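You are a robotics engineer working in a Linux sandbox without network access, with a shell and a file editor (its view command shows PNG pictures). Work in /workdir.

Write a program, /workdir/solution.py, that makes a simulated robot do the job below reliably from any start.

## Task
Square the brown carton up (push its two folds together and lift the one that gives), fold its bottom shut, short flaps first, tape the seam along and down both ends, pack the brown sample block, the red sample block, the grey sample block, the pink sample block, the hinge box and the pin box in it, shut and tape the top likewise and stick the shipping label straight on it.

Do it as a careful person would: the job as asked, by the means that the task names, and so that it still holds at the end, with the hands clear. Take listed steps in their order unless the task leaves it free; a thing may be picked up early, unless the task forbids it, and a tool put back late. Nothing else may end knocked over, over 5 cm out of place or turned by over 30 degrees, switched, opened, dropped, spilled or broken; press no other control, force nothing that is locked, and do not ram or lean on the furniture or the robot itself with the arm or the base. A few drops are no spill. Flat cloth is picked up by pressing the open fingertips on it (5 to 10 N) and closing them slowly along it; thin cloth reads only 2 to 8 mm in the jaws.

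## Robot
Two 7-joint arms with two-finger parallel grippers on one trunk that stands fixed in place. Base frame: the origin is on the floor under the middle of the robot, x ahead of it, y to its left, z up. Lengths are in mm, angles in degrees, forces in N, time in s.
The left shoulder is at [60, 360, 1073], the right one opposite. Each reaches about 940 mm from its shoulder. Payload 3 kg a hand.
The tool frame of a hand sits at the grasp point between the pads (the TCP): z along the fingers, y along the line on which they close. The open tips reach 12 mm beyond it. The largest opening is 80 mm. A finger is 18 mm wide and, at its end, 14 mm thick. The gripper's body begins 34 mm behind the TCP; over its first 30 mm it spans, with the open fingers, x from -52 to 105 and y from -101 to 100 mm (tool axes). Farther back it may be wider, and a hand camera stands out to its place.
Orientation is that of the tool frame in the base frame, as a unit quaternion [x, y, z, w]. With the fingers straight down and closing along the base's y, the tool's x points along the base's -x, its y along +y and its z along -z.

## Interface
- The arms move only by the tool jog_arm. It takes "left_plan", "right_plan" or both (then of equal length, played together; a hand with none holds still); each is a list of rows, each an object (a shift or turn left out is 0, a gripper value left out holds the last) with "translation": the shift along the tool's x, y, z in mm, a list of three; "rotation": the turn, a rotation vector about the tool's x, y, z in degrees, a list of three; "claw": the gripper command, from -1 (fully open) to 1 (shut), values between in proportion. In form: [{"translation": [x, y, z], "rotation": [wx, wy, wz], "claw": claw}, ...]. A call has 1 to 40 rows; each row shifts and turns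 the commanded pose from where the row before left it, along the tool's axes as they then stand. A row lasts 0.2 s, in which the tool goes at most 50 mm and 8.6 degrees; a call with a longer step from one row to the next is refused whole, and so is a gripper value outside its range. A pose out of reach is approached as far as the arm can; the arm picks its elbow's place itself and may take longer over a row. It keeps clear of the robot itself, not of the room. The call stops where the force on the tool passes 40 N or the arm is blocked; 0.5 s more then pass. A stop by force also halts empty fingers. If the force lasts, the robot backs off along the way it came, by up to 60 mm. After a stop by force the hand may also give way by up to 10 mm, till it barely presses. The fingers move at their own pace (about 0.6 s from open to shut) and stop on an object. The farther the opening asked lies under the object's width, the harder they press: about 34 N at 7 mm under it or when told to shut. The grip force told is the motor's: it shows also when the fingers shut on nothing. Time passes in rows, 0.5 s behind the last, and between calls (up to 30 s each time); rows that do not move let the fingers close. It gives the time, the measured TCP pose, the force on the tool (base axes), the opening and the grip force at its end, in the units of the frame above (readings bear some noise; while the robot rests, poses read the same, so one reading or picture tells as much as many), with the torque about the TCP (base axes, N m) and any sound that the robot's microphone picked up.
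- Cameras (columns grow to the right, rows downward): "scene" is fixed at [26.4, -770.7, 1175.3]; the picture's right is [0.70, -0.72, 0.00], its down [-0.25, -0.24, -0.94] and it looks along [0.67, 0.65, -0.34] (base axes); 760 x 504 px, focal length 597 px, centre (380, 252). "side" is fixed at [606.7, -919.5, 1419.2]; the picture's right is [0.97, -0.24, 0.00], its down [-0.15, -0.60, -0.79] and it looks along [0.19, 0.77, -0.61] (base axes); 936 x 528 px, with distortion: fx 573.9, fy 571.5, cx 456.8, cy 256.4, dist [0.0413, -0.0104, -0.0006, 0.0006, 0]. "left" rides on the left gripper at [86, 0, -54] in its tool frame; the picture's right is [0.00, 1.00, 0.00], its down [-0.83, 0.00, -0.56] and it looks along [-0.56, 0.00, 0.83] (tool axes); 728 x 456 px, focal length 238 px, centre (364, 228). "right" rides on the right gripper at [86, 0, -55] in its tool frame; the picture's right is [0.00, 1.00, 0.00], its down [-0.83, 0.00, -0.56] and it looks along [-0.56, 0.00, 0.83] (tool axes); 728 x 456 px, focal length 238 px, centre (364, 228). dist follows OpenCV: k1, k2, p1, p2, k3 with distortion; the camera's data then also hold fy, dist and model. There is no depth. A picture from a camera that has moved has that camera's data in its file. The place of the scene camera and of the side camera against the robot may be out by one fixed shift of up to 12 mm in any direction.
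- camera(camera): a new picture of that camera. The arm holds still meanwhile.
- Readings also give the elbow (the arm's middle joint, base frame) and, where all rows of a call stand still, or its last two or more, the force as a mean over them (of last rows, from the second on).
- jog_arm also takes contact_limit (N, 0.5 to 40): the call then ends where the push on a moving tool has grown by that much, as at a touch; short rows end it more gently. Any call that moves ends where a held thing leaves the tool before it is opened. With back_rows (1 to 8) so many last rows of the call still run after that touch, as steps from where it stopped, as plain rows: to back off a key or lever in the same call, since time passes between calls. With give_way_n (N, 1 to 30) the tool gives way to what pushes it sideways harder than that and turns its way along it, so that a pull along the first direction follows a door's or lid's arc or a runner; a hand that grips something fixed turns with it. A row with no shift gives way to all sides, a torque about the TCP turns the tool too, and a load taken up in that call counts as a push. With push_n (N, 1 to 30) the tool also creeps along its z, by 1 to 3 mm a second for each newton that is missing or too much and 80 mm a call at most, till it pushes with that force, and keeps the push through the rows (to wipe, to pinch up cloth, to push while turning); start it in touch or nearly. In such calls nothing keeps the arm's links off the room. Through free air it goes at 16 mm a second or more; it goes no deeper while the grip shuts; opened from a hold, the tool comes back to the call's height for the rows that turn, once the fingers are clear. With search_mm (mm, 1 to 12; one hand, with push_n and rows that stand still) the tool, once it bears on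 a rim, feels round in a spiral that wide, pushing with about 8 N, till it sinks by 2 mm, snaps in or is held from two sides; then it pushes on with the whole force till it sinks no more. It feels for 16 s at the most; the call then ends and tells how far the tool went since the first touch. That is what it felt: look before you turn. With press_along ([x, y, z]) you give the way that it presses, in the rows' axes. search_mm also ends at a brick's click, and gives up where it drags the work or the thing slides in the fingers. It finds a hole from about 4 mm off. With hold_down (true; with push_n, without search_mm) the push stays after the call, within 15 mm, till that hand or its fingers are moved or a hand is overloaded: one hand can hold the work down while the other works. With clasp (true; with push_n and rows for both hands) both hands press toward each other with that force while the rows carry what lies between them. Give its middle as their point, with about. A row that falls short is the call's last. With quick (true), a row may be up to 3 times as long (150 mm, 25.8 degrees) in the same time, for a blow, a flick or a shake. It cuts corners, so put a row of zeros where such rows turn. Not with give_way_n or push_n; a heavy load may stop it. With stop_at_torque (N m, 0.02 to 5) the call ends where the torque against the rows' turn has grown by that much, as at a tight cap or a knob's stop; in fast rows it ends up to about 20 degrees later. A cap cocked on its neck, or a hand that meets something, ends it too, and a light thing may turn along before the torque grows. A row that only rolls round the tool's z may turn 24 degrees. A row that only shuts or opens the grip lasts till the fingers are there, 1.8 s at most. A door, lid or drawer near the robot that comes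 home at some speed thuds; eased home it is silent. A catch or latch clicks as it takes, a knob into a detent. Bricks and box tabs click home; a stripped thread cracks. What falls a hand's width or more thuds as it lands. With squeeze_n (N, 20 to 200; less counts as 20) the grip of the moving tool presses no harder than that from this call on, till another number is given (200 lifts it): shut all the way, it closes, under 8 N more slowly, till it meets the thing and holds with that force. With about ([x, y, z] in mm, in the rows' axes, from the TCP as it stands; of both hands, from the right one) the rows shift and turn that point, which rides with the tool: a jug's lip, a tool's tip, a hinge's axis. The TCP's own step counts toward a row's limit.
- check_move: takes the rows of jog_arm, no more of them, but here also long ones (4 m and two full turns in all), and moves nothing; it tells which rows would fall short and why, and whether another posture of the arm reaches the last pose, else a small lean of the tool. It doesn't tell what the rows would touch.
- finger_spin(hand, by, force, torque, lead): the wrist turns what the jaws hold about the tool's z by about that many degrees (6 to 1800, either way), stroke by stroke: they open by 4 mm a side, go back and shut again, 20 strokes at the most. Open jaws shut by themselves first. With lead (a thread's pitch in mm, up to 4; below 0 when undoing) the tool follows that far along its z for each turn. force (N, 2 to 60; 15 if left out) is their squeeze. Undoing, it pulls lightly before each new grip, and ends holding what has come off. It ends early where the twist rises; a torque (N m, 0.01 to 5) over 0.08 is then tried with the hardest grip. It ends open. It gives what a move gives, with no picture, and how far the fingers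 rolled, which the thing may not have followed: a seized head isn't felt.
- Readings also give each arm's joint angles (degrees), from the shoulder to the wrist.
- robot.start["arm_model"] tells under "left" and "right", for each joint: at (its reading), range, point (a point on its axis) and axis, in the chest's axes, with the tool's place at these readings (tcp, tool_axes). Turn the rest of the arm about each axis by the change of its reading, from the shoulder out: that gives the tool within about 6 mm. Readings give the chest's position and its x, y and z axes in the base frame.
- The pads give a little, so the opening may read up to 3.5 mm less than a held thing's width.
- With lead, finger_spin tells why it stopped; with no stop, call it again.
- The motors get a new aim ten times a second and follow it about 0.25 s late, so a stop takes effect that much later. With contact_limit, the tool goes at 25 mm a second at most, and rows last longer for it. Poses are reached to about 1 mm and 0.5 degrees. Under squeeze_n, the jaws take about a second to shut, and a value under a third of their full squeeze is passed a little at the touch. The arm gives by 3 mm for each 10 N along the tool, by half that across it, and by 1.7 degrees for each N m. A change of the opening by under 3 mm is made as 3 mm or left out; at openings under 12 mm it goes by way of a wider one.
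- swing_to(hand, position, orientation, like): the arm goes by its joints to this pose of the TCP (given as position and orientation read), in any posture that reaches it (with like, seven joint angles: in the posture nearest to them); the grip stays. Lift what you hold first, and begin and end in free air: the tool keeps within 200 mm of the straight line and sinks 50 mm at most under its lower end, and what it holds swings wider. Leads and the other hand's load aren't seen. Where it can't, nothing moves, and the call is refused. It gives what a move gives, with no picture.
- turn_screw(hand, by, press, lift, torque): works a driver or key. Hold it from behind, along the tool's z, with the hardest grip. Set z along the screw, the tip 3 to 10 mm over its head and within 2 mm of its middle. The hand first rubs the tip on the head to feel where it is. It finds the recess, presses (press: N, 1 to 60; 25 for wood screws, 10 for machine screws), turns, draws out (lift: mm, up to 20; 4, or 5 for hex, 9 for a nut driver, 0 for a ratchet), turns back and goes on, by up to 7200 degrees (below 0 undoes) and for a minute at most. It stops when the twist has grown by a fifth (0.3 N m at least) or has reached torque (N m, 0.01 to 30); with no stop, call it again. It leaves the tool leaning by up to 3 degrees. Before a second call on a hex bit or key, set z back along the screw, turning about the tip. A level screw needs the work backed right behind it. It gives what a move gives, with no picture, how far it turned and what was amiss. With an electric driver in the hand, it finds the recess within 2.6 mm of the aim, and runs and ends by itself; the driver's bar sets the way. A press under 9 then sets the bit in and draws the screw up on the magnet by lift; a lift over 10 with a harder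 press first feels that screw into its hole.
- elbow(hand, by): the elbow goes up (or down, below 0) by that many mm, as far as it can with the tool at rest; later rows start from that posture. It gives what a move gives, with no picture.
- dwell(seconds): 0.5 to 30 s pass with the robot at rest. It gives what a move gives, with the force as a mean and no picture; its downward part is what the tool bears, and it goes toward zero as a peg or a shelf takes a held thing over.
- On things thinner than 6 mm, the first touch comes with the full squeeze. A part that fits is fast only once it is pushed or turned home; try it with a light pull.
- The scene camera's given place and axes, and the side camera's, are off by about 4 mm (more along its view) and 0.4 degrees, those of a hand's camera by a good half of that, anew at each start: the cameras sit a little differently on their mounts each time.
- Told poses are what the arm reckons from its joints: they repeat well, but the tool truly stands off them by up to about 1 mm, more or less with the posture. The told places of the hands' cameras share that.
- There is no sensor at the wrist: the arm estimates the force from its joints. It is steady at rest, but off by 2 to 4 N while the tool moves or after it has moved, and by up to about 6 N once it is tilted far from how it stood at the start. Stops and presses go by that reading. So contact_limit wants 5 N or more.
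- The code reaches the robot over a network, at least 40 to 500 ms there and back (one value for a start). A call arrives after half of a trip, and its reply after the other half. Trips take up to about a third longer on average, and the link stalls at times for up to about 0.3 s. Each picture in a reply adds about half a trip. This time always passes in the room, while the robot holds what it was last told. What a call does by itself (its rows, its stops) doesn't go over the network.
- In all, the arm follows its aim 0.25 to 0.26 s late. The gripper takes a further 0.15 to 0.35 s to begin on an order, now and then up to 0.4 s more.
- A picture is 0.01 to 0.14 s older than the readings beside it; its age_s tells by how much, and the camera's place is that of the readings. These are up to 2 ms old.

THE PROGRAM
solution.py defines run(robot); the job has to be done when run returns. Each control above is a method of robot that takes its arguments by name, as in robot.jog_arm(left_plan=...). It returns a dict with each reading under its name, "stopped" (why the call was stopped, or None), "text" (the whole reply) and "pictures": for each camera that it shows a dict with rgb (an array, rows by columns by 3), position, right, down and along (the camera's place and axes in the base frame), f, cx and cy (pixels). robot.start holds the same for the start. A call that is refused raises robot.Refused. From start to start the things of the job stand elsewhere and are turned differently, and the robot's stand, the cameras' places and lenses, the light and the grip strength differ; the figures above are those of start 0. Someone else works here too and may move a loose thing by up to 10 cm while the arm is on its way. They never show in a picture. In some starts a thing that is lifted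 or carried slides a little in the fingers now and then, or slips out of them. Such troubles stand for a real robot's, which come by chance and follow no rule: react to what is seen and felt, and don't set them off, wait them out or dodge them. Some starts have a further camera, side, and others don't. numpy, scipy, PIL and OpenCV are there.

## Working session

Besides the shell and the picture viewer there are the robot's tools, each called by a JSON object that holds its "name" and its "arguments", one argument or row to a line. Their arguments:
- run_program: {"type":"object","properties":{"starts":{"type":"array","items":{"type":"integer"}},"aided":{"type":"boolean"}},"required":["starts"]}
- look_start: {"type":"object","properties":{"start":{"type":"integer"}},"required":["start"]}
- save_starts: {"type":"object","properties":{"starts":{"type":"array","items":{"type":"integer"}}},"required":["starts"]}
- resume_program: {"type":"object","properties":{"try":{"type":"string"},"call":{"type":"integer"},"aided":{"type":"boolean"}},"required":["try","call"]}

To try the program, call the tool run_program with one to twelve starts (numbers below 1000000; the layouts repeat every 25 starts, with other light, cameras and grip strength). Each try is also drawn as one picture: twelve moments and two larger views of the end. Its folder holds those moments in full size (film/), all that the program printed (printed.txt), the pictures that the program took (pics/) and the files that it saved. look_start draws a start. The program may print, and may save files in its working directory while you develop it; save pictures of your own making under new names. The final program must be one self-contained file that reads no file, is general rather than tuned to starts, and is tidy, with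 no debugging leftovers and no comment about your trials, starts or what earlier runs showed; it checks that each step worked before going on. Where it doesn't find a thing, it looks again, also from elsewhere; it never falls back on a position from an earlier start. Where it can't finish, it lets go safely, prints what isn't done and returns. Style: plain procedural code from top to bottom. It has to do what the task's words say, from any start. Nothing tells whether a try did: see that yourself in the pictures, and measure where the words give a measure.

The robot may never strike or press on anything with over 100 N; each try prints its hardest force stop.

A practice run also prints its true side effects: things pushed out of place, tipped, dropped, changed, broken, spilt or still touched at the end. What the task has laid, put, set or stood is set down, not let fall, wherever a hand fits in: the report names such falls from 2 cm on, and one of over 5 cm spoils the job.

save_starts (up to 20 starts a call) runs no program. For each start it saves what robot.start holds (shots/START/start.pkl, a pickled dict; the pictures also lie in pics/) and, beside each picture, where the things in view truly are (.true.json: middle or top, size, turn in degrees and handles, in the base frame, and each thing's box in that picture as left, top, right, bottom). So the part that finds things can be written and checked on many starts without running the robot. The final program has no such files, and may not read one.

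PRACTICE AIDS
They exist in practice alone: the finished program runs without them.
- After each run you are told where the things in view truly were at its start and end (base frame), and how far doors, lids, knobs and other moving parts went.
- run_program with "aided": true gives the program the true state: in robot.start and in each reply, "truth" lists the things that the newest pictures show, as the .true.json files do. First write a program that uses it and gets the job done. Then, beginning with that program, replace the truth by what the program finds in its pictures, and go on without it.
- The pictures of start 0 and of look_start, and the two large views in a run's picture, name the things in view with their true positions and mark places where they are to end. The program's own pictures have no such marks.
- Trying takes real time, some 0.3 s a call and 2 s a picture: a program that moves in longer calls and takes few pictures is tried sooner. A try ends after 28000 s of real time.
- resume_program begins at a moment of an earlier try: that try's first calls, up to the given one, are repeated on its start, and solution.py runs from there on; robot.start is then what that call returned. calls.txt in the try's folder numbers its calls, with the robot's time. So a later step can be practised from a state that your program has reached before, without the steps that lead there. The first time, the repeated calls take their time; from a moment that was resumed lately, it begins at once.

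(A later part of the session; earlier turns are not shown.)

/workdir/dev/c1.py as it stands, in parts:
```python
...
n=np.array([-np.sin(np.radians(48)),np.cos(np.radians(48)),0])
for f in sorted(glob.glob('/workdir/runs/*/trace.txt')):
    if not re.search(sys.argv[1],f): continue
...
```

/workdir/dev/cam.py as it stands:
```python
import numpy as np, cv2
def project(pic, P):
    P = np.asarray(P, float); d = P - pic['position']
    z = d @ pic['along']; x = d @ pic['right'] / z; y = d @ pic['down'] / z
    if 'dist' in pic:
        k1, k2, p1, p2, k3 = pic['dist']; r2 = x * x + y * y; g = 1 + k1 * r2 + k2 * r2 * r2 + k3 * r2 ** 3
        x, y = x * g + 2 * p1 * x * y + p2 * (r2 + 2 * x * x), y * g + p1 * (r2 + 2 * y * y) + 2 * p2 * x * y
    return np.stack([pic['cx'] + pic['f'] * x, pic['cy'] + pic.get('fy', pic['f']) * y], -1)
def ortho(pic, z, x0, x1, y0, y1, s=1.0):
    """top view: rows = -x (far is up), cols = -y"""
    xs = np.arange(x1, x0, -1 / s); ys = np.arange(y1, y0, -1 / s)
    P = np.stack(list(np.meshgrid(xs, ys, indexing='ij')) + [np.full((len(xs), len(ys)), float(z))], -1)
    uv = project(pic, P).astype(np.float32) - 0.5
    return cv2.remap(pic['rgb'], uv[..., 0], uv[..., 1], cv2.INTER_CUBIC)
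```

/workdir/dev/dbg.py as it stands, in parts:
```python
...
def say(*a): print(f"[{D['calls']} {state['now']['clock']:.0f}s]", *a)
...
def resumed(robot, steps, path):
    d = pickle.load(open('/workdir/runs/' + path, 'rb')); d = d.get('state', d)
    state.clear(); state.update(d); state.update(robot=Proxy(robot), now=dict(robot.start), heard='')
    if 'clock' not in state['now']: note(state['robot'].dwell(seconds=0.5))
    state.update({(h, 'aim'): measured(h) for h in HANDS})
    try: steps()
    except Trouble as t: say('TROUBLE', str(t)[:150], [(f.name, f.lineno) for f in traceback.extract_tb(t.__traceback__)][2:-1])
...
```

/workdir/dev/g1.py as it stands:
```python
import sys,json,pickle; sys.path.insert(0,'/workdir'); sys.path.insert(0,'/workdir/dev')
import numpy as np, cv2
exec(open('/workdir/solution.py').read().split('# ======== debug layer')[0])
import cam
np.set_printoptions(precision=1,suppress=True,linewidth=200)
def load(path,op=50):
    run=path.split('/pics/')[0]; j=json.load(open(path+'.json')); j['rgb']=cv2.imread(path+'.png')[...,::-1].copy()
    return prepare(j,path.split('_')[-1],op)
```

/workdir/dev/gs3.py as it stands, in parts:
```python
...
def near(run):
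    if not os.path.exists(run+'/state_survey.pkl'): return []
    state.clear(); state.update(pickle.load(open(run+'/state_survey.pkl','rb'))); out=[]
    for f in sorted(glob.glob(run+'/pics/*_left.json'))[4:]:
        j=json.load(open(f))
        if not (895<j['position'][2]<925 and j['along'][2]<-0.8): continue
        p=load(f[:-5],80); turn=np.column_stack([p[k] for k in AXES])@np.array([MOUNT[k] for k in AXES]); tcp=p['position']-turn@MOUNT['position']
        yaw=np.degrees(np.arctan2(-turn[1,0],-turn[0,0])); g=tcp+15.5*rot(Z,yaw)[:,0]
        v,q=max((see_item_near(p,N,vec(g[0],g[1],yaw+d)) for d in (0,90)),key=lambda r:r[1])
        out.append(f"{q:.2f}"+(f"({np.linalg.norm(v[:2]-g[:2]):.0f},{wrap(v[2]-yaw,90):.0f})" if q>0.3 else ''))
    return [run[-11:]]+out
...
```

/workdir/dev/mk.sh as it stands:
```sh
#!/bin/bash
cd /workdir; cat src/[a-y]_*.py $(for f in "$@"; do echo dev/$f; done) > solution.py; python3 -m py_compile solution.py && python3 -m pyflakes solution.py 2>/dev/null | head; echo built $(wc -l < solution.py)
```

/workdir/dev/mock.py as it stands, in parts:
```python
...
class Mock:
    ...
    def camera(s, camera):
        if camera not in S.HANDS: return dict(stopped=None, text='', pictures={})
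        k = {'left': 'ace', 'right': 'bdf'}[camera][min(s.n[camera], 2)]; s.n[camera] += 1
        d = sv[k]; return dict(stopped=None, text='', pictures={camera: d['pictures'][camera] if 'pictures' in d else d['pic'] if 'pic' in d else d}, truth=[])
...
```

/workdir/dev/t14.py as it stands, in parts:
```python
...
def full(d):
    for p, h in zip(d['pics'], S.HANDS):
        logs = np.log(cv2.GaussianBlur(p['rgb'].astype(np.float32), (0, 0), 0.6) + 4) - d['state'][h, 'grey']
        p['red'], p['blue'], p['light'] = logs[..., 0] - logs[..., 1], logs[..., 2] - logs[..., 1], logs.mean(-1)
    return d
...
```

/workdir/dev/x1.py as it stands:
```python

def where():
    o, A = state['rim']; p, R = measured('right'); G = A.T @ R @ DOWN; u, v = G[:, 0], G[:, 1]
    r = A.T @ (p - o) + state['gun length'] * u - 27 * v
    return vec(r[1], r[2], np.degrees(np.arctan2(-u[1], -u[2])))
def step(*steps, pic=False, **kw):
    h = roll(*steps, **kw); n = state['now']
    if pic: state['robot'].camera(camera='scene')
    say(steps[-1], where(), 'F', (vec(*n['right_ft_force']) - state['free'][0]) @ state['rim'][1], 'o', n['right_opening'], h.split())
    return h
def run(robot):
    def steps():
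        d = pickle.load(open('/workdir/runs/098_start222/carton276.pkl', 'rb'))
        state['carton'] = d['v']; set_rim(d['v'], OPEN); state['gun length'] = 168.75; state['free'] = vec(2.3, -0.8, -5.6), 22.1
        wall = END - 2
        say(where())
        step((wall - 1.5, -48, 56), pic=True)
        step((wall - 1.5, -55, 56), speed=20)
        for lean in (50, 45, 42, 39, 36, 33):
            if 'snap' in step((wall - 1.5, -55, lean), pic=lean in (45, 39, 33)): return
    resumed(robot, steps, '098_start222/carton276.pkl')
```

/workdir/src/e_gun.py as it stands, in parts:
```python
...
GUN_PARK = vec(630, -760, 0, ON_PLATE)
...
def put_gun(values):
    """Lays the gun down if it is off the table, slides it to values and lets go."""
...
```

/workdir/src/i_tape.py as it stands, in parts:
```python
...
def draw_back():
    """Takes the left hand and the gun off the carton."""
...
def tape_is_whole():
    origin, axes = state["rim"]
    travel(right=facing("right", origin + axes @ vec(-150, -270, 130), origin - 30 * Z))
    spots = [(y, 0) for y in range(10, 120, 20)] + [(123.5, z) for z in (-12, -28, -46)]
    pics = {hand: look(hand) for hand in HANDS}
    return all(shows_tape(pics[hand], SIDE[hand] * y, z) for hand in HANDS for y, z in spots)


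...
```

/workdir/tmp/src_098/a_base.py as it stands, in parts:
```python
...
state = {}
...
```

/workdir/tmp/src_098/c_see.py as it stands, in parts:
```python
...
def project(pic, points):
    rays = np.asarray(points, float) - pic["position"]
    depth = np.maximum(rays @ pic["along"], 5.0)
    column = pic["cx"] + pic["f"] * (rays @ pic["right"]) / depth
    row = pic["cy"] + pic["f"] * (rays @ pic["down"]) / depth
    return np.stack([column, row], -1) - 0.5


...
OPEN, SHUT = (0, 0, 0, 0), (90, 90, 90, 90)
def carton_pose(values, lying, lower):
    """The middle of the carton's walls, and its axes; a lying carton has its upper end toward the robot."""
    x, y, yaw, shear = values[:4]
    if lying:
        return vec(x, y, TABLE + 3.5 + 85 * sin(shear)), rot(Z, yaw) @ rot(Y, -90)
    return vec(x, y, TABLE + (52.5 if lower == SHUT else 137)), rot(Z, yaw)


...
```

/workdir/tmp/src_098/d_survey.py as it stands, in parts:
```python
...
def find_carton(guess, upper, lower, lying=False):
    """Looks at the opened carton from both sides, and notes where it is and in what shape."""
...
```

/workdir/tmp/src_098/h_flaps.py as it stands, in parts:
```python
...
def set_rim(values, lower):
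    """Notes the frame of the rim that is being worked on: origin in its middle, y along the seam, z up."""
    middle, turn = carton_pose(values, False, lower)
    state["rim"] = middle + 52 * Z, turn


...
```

{"name": "resume_program", "arguments": {
  "try": "098_start222",
  "call": 322,
  "aided": true
}}

```text
start 222: the program ran to its end; ended at 766 s after 12 calls; force stops 0; side effects: sp carton back bottom is still touched; sp gun is still touched; picture: runs/100_start222/film.png
truly, at the start (base frame, mm): brown carton middle [735.0, -205.0, 742.0], turned -90.0 degrees; sample block middle [580.0, -14.0, 751.0], turned 14.0 degrees; brown carton inside top [690.0, -205.0, 828.0], turned -90.0 degrees; sample block middle [579.0, 80.0, 751.0], turned -1.0 degrees; sample block middle [672.0, 195.0, 751.0], turned 164.0 degrees; sample block middle [775.0, 88.0, 751.0], turned -119.0 degrees; hinge box middle [761.0, -5.0, 756.0], turned -88.0 degrees; pin box middle [696.0, -14.0, 756.0], turned -80.0 degrees; shipping label middle [865.0, 25.0, 815.0], turned -90.0 degrees; brown carton front bottom flap middle [641.0, -205.0, 742.0], turned to 0.0 degrees (shut 90.0, open 0.0); brown carton left bottom flap middle [645.0, -170.0, 749.0], turned to 0.0 degrees (shut 90.0, open 0.0); brown carton back bottom flap middle [641.0, -375.0, 752.0], turned to 0.0 degrees (shut 90.0, open 0.0); brown carton right bottom flap middle [645.0, -410.0, 745.0], turned to -0.0 degrees (shut 90.0, open 0.0); brown carton left wall middle [735.0, -170.0, 749.0], turned to 2.0 degrees (shut 90.0, open 0.0); brown carton back wall middle [735.0, -375.0, 752.0], turned to 178.0 degrees (shut 90.0, open 0.0); brown carton right wall middle [735.0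, -411.0, 745.0], turned to 2.0 degrees (shut 90.0, open 0.0)
truly, at the end (base frame, mm): brown carton middle [633.0, -327.0, 876.0], turned -37.0 degrees; sample block middle [580.0, 240.0, 751.0], turned -90.0 degrees; brown carton inside top [686.0, -258.0, 921.0], turned -37.0 degrees; sample block middle [579.0, 80.0, 751.0], turned -1.0 degrees; sample block middle [672.0, 195.0, 751.0], turned 164.0 degrees; sample block middle [775.0, 88.0, 751.0], turned -119.0 degrees; hinge box middle [775.0, 211.0, 756.0], turned -89.0 degrees; pin box middle [671.0, 30.0, 756.0], turned -90.0 degrees; shipping label middle [865.0, 25.0, 815.0], turned -90.0 degrees; red tape gun middle [551.0, -151.0, 1012.0], turned -41.0 degrees; brown carton back bottom flap middle [717.0, -227.0, 927.0], turned to 90.3 degrees (shut 90.0, open 0.0); brown carton left bottom flap middle [625.0, -213.0, 922.0], turned to 92.0 degrees (shut 90.0, open 0.0); brown carton back wall middle [743.0, -192.0, 876.0], turned to 92.2 degrees (shut 90.0, open 0.0); brown carton left wall middle [591.0, -186.0, 876.0], turned to 87.8 degrees (shut 90.0, open 0.0); brown carton front bottom flap middle [659.0, -292.0, 927.0], turned to 90.3 degrees (shut 90.0, open 0.0); brown carton right bottom flap middle [752.0, -306.0, 922.0], turned to 91.8 degrees (shut 90.0, open 0.0)
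truly, parts that move: brown carton front bottom flap turns from 90 (shut) to 0 (open) degrees: 0 at the start, 0 to 90.3 on the way, 90.3 at the end; brown carton left bottom flap turns from 90 (shut) to 0 (open) degrees: 0 at the start, 0 to 172 on the way, 92 at the end; brown carton back bottom flap turns from 90 (shut) to 0 (open) degrees: 0 at the start, -2.6 to 90.3 on the way, 90.3 at the end; brown carton right bottom flap turns from 90 (shut) to 0 (open) degrees: -0 at the start, -0.2 to 172 on the way, 91.8 at the end; brown carton left wall turns from 90 (shut) to 0 (open) degrees: 2 at the start, 2 to 94.8 on the way, 87.8 at the end; brown carton back wall turns from 90 (shut) to 0 (open) degrees: 178 at the start, 85.2 to 178 on the way, 92.2 at the end; brown carton right wall turns from 90 (shut) to 0 (open) degrees: 2 at the start, 2 to 94.8 on the way, 87.8 at the end; brown carton back top flap turns from 90 (shut) to 0 (open) degrees: 0 at the start, 0 to 0.1 on the way, 0.1 at the end
[0 754s] [135.  -49.5  55.4]
[2 756s] (133.0, -48, 56) [133.6 -48.   55.9] F [2.2 4.9 2.2] o 22.8 []
[3 757s] (133.0, -55, 56) [132.8 -55.   56. ] F [0.4 2.7 0.8] o 22.8 []
[4 759s] (133.0, -55, 50) [130.8 -54.   50.7] F [ 0.9  2.4 -2.1] o 23.0 []
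[6 760s] (133.0, -55, 45) [129.8 -53.   46.1] F [ 1.1  0.5 -1.5] o 23.0 []
[7 762s] (133.0, -55, 42) [131.3 -53.6  42.7] F [ 1.2  0.  -0.4] o 23.0 []
[9 763s] (133.0, -55, 39) [132.2 -53.   39.7] F [ 1.4  3.  -0.2] o 23.0 []
[10 764s] (133.0, -55, 36) [134.5 -53.4  36.1] F [0.3 8.  4.1] o 23.0 []
[12 766s] (133.0, -55, 33) [135.1 -52.4  33.4] F [1.3 9.  4.3] o 23.2 []
```

```bash
cd /workdir && python3 - <<'E'
import cv2,glob,json,numpy as np
fs=sorted(glob.glob('runs/100_start222/pics/*_scene.png'))[-4:]
ims=[cv2.resize(cv2.imread(f)[130:330,250:420],None,fx=2.2,fy=2.2,interpolation=cv2.INTER_CUBIC) for f in fs]
cv2.imwrite('tmp/m.png',cv2.hconcat(ims)); print(fs)
E
```

```text
['runs/100_start222/pics/374_scene.png', 'runs/100_start222/pics/378_scene.png', 'runs/100_start222/pics/381_scene.png', 'runs/100_start222/pics/384_scene.png']
```

View /workdir/tmp/m.png

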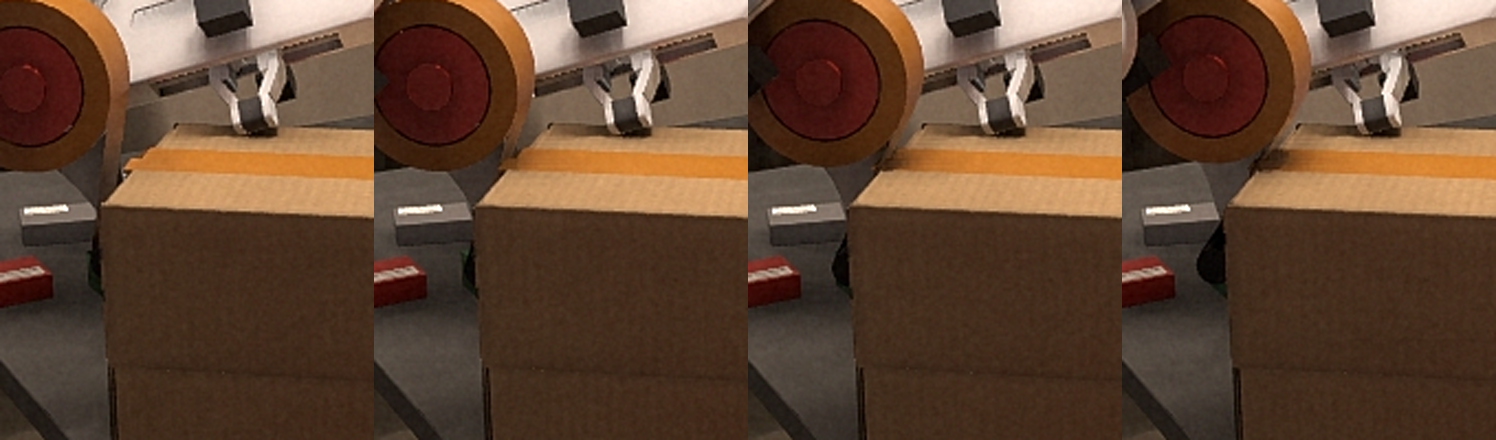

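```bash
cd /workdir && python3 - <<'E'
s=open('dev/x1.py').read()
i=s.index("        step((wall - 1.5, -48, 56), pic=True)"); j=s.index("    resumed(")
s=s[:i]+'''        step((wall - 1.5, -55, 56), speed=20)
        step((wall - 1.5, -55, 39), speed=20); step((wall - 1.5, -55, 36))
        for z in (-50, -45, -40, -35):
            step((wall - 2.5, z, 56), speed=20)
            if any('snap' in step((wall - 2.5, z, lean), speed=20) for lean in (42, 39, 36)): break
        state['robot'].camera(camera='scene')
        draw_back(); put_gun(GUN_PARK)
        set_rim(find_carton(state["carton"], SHUT, OPEN), OPEN)
        say(tape_is_whole())
'''+s[j:]
open('dev/x1.py','w').write(s)
E
bash dev/mk.sh dbg.py x1.py
```

```text
built 1932
```

{"name": "resume_program", "arguments": {
  "try": "098_start222",
  "call": 322,
  "aided": true
}}

```text
start 222: the program ran to its end; ended at 841 s after 34 calls; force stops 0; side effects: none; picture: runs/101_start222/film.png
truly, at the start (base frame, mm): brown carton middle [735.0, -205.0, 742.0], turned -90.0 degrees; sample block middle [580.0, -14.0, 751.0], turned 14.0 degrees; brown carton inside top [690.0, -205.0, 828.0], turned -90.0 degrees; sample block middle [579.0, 80.0, 751.0], turned -1.0 degrees; sample block middle [672.0, 195.0, 751.0], turned 164.0 degrees; sample block middle [775.0, 88.0, 751.0], turned -119.0 degrees; hinge box middle [761.0, -5.0, 756.0], turned -88.0 degrees; pin box middle [696.0, -14.0, 756.0], turned -80.0 degrees; shipping label middle [865.0, 25.0, 815.0], turned -90.0 degrees; brown carton front bottom flap middle [641.0, -205.0, 742.0], turned to 0.0 degrees (shut 90.0, open 0.0); brown carton left bottom flap middle [645.0, -170.0, 749.0], turned to 0.0 degrees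 (shut 90.0, open 0.0); brown carton back bottom flap middle [641.0, -375.0, 752.0], turned to 0.0 degrees (shut 90.0, open 0.0); brown carton right bottom flap middle [645.0, -410.0, 745.0], turned to -0.0 degrees (shut 90.0, open 0.0); brown carton left wall middle [735.0, -170.0, 749.0], turned to 2.0 degrees (shut 90.0, open 0.0); brown carton back wall middle [735.0, -375.0, 752.0], turned to 178.0 degrees (shut 90.0, open 0.0); brown carton right wall middle [735.0, -411.0, 745.0], turned to 2.0 degrees (shut 90.0, open 0.0)
truly, at the end (base frame, mm): brown carton middle [638.0, -318.0, 876.0], turned -37.0 degrees; sample block middle [580.0, 240.0, 751.0], turned -90.0 degrees; brown carton inside top [690.0, -249.0, 921.0], turned -37.0 degrees; sample block middle [579.0, 80.0, 751.0], turned -1.0 degrees; sample block middle [672.0, 195.0, 751.0], turned 164.0 degrees; sample block middle [775.0, 88.0, 751.0], turned -119.0 degrees; hinge box middle [775.0, 211.0, 756.0], turned -89.0 degrees; pin box middle [671.0, 30.0, 756.0], turned -90.0 degrees; shipping label middle [865.0, 25.0, 815.0], turned -90.0 degrees; brown carton right bottom flap middle [757.0, -297.0, 922.0], turned to 91.8 degrees (shut 90.0, open 0.0); brown carton right wall middle [790.0, -324.0, 876.0], turned to 87.7 degrees (shut 90.0, open 0.0); brown carton front bottom flap middle [664.0, -284.0, 927.0], turned to 90.2 degrees (shut 90.0, open 0.0); brown carton back bottom flap middle [722.0, -218.0, 927.0], turned to 90.3 degrees (shut 90.0, open 0.0); brown carton left bottom flap middle [629.0, -205.0, 922.0], turned to 92.0 degrees (shut 90.0, open 0.0); brown carton right top flap middle [790.0, -324.0, 787.0], turned to 0.3 degrees (shut 90.0, open 0.0); brown carton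 left wall middle [596.0, -178.0, 876.0], turned to 87.7 degrees (shut 90.0, open 0.0)
truly, parts that move: brown carton front bottom flap turns from 90 (shut) to 0 (open) degrees: 0 at the start, 0 to 90.3 on the way, 90.2 at the end; brown carton left bottom flap turns from 90 (shut) to 0 (open) degrees: 0 at the start, 0 to 92 on the way, 92 at the end; brown carton back bottom flap turns from 90 (shut) to 0 (open) degrees: 0 at the start, 0 to 90.3 on the way, 90.3 at the end; brown carton right bottom flap turns from 90 (shut) to 0 (open) degrees: -0 at the start, -0 to 91.8 on the way, 91.8 at the end; brown carton left wall turns from 90 (shut) to 0 (open) degrees: 2 at the start, 2 to 87.7 on the way, 87.7 at the end; brown carton back wall turns from 90 (shut) to 0 (open) degrees: 178 at the start, 92.3 to 178 on the way, 92.3 at the end; brown carton right wall turns from 90 (shut) to 0 (open) degrees: 2 at the start, 2 to 87.7 on the way, 87.7 at the end; brown carton left top flap turns from 90 (shut) to 0 (open) degrees: -0.1 at the start, -0.1 to -0.1 on the way, -0.1 at the end
[0 754s] [135.  -49.5  55.4]
[1 756s] (133.0, -55, 56) [132.2 -54.8  56.1] F [1.8 3.6 1.8] o 22.8 []
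[2 759s] (133.0, -55, 39) [131.  -52.6  39.8] F [ 1.4  4.3 -0.1] o 22.8 []
[3 760s] (133.0, -55, 36) [133.6 -52.9  36.4] F [0.  5.3 1.5] o 22.8 []
[4 764s] (132.0, -50, 56) [130.3 -48.7  56.5] F [ 0.1 -0.1  1.1] o 23.0 ['snap']
[5 767s] (132.0, -50, 42) [128.6 -47.3  43. ] F [-0.5  0.4 -2.2] o 23.0 []
[6 768s] (132.0, -50, 39) [128.9 -47.9  40. ] F [ 0.5 -0.2 -0.4] o 23.0 []
[7 770s] (132.0, -50, 36) [130.1 -48.1  36.6] F [1.1 1.3 0.2] o 23.0 []
[8 774s] (132.0, -45, 56) [130.4 -43.5  56.6] F [ 0.1 -2.4 -0.7] o 23.0 []
[9 776s] (132.0, -45, 42) [129.8 -43.   42.9] F [-0.5  1.3 -0.9] o 23.0 []
[10 778s] (132.0, -45, 39) [130.4 -42.8  39.8] F [ 1.8 -0.6 -1.8] o 23.0 []
[11 779s] (132.0, -45, 36) [130.6 -42.4  36.8] F [ 0.5 -0.6 -1.1] o 23.0 []
[12 783s] (132.0, -40, 56) [131.3 -38.9  56.4] F [-0.1 -1.   0.2] o 23.0 []
[13 786s] (132.0, -40, 42) [130.5 -37.2  42.9] F [ 0.5 -0.3 -1.7] o 23.0 []
[14 788s] (132.0, -40, 39) [129.7 -37.6  40.1] F [ 0.2 -0.9 -0.7] o 23.0 []
[15 789s] (132.0, -40, 36) [130.1 -37.5  36.9] F [ 1.1 -0.4 -1.5] o 23.0 []
[16 793s] (132.0, -35, 56) [131.7 -33.1  56.6] F [ 0.2 -2.5  1.1] o 23.0 []
[17 796s] (132.0, -35, 42) [131.  -32.7  42.9] F [ 0.6  0.5 -0.8] o 23.0 []
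[18 797s] (132.0, -35, 39) [131.  -33.7  39.6] F [ 1.3 -1.1 -0.8] o 23.0 []
[19 799s] (132.0, -35, 36) [131.5 -32.8  36.6] F [ 0.1 -1.1 -0.3] o 23.0 []
[31 836s] carton [ 692.7 -249.5   52.2   88.9   88.1   89.    90.    90. ] q0.83 err[0.2 1.  1. ] yaw-37.0 bbf90 bw92 fbf90 lbf92 lw88 rbf92 rw88
[34 840s] True
```

```bash
cd /workdir; cat dev/wall1.py; cat dev/walls.py | head -30
```

```text
# wall1.py out run ... : first end wall, rectified from the pictures that face it
import sys, pickle, glob; exec(open('/workdir/dev/g1.py').read())
ims = []
for run in sys.argv[2:]:
    run, _, src = run.partition(':'); ds = [pickle.load(open(f, 'rb')) for f in sorted(glob.glob((src or run) + '/carton*.pkl'))]
    ds = [d for d in ds if d['upper'] == SHUT]
    for f in sorted(glob.glob(run + '/pics/*_right.json')):
        p = json.load(open(f)); p.update({k: np.array(p[k], float) for k in MOUNT})
        best = None
        for d in ds:
            m, R = carton_pose(d['v'], False, d['lower']); e = np.linalg.norm((p['position'] - m - 52 * Z) @ R - vec(-150, -270, 130))
            if best is None or e < best[0]: best = e, m, R
        if best is None or best[0] > 75 or p['along'] @ best[2][:, 1] < 0.6: continue
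        e, m, R = best; rgb = cv2.imread(f[:-4] + 'png')
        z, x = np.mgrid[62:-62:-0.5, -45:45:0.5]
        px = project(p, m + np.stack([x, np.full(x.shape, -123.5), z], -1) @ R.T).astype(np.float32)
        im = cv2.remap(rgb, px[..., 0], px[..., 1], cv2.INTER_CUBIC); im = np.uint8(np.clip(im * (150 / im.mean((0, 1)).max()), 0, 255))
        for k in range(0, 101, 10): cv2.line(im, (0, 20 + 2 * k), (12 if k % 50 else 30, 20 + 2 * k), (255, 255, 255), 1)
        cv2.putText(im, run[-3:] + ' ' + f.split('/')[-1][:3], (40, 12), 0, 0.4, (255, 255, 0), 1); ims.append(im)
while len(ims) % 6: ims.append(0 * ims[0])
cv2.imwrite(sys.argv[1], np.vstack([np.hstack(ims[i:i + 6]) for i in range(0, len(ims), 6)]))
# walls.py out file.pkl ... : the two end walls (and top) of the carton, rectified, 2 px per mm
import sys, pickle; exec(open('/workdir/dev/g1.py').read())
rows = []
for a in sys.argv[2:]:
    d = pickle.load(open(a, 'rb')); m, R = carton_pose(d['v'], False, d['lower']); row = []
    for s in (1, -1):
        p = max(d['pics'], key=lambda p: s * (p['position'] - m) @ R[:, 1])
        z, x = np.mgrid[62:-62:-0.5, -60:60:0.5]
        px = project(p, m + np.stack([x, np.full(x.shape, 123.5 * s), z], -1) @ R.T).astype(np.float32)
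        im = cv2.remap(p['rgb'][..., ::-1].copy(), px[..., 0], px[..., 1], cv2.INTER_CUBIC); im = np.uint8(np.clip(im * (150 / im.mean((0, 1)).max()), 0, 255))
        for k in range(-52, 53, 13): cv2.line(im, (0, 124 - 2 * k), (12 if k % 52 else 30, 124 - 2 * k), (255, 255, 255), 1)
        cv2.putText(im, a.split('/')[-2][-7:] + a[-7:-4] + ('+' if s > 0 else '-'), (40, 12), 0, 0.4, (255, 255, 0), 1); row.append(im)
    rows.append(np.hstack(row))
while len(rows) % 2: rows.append(0 * rows[0])
cv2.imwrite(sys.argv[1], np.vstack([np.hstack(rows[i:i + 2]) for i in range(0, len(rows), 2)]))
```

```bash
cd /workdir && python3 dev/wall1.py tmp/m.png runs/098_start{206,203,208,210,217,219,220,221} 2>&1 | tail -3
```

```text
(no output)
```

View /workdir/tmp/m.png

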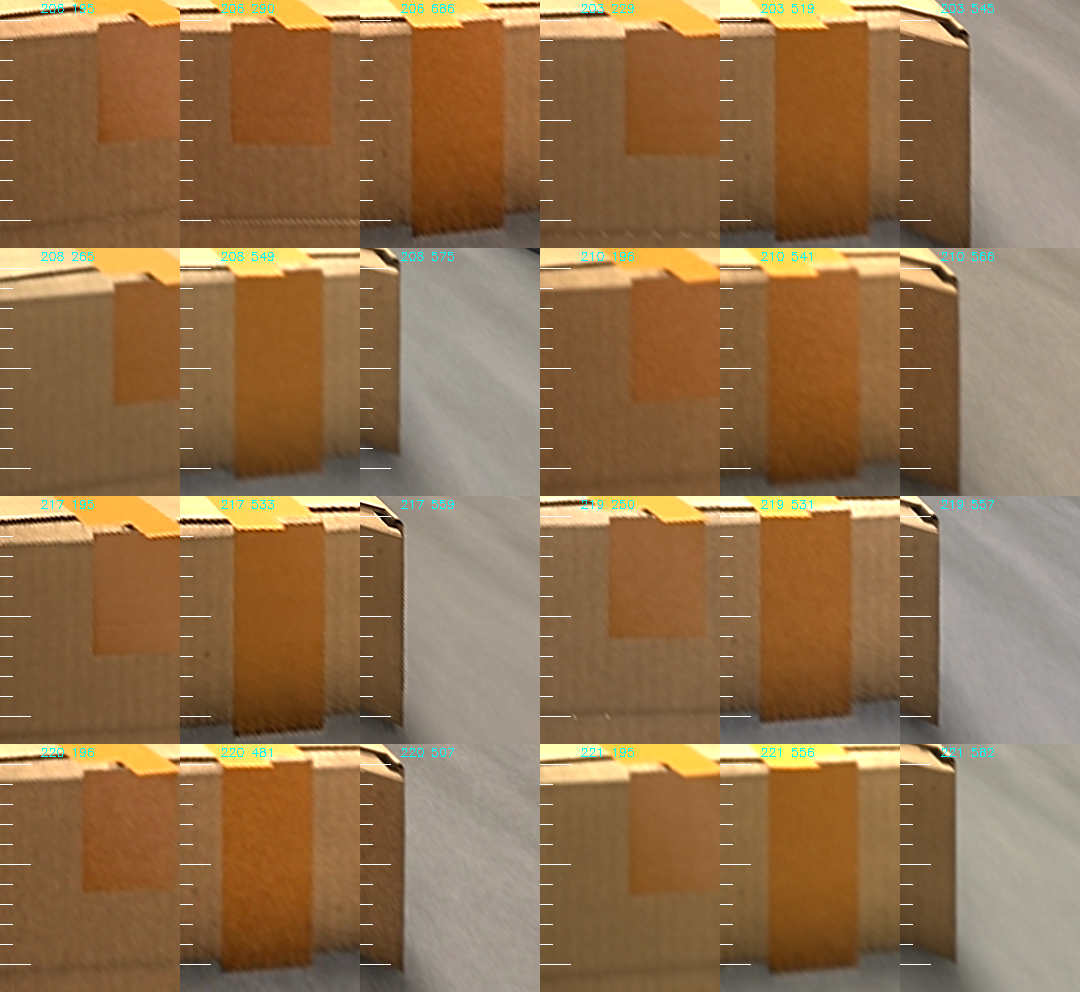

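```bash
cd /workdir && cat > dev/wall2.py <<'E'
# wall2.py out run ... : second end wall, from the left picture taken in tape_is_whole
import sys, pickle, glob; exec(open('/workdir/dev/g1.py').read())
ims = []
for run in sys.argv[2:]:
    L=[l.split() for l in open(run+'/trace.txt')]
    lefts=sorted(glob.glob(run+'/pics/*_left.json'))
    for k in [int(w[0]) for w in L if w[2]=='tape_is_whole']:
        f=max(f for f in glob.glob(run+'/carton*.pkl') if int(f[-7:-4])<=k); d=pickle.load(open(f,'rb'))
        m,R=carton_pose(d['v'],False,d['lower']); p=d['pics'][0]
        z, x = np.mgrid[62:-62:-0.5, -45:45:0.5]
        px = project(p, m + np.stack([x, np.full(x.shape, 123.5), z], -1) @ R.T).astype(np.float32)
        im = cv2.remap(p['rgb'][...,::-1].copy(), px[..., 0], px[..., 1], cv2.INTER_CUBIC); im = np.uint8(np.clip(im * (150 / im.mean((0, 1)).max()), 0, 255))
        for j in range(0, 101, 10): cv2.line(im, (0, 20 + 2 * j), (12 if j % 50 else 30, 20 + 2 * j), (255, 255, 255), 1)
        cv2.putText(im, run[-3:] + ' %d'%k, (40, 12), 0, 0.4, (255, 255, 0), 1); ims.append(im)
while len(ims) % 6: ims.append(0 * ims[0])
cv2.imwrite(sys.argv[1], np.vstack([np.hstack(ims[i:i + 6]) for i in range(0, len(ims), 6)]))
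E
python3 dev/wall2.py tmp/m.png runs/098_start{206,203,208,210,217,219,220,221} 2>&1 | tail -3
```

```text
(no output)
```

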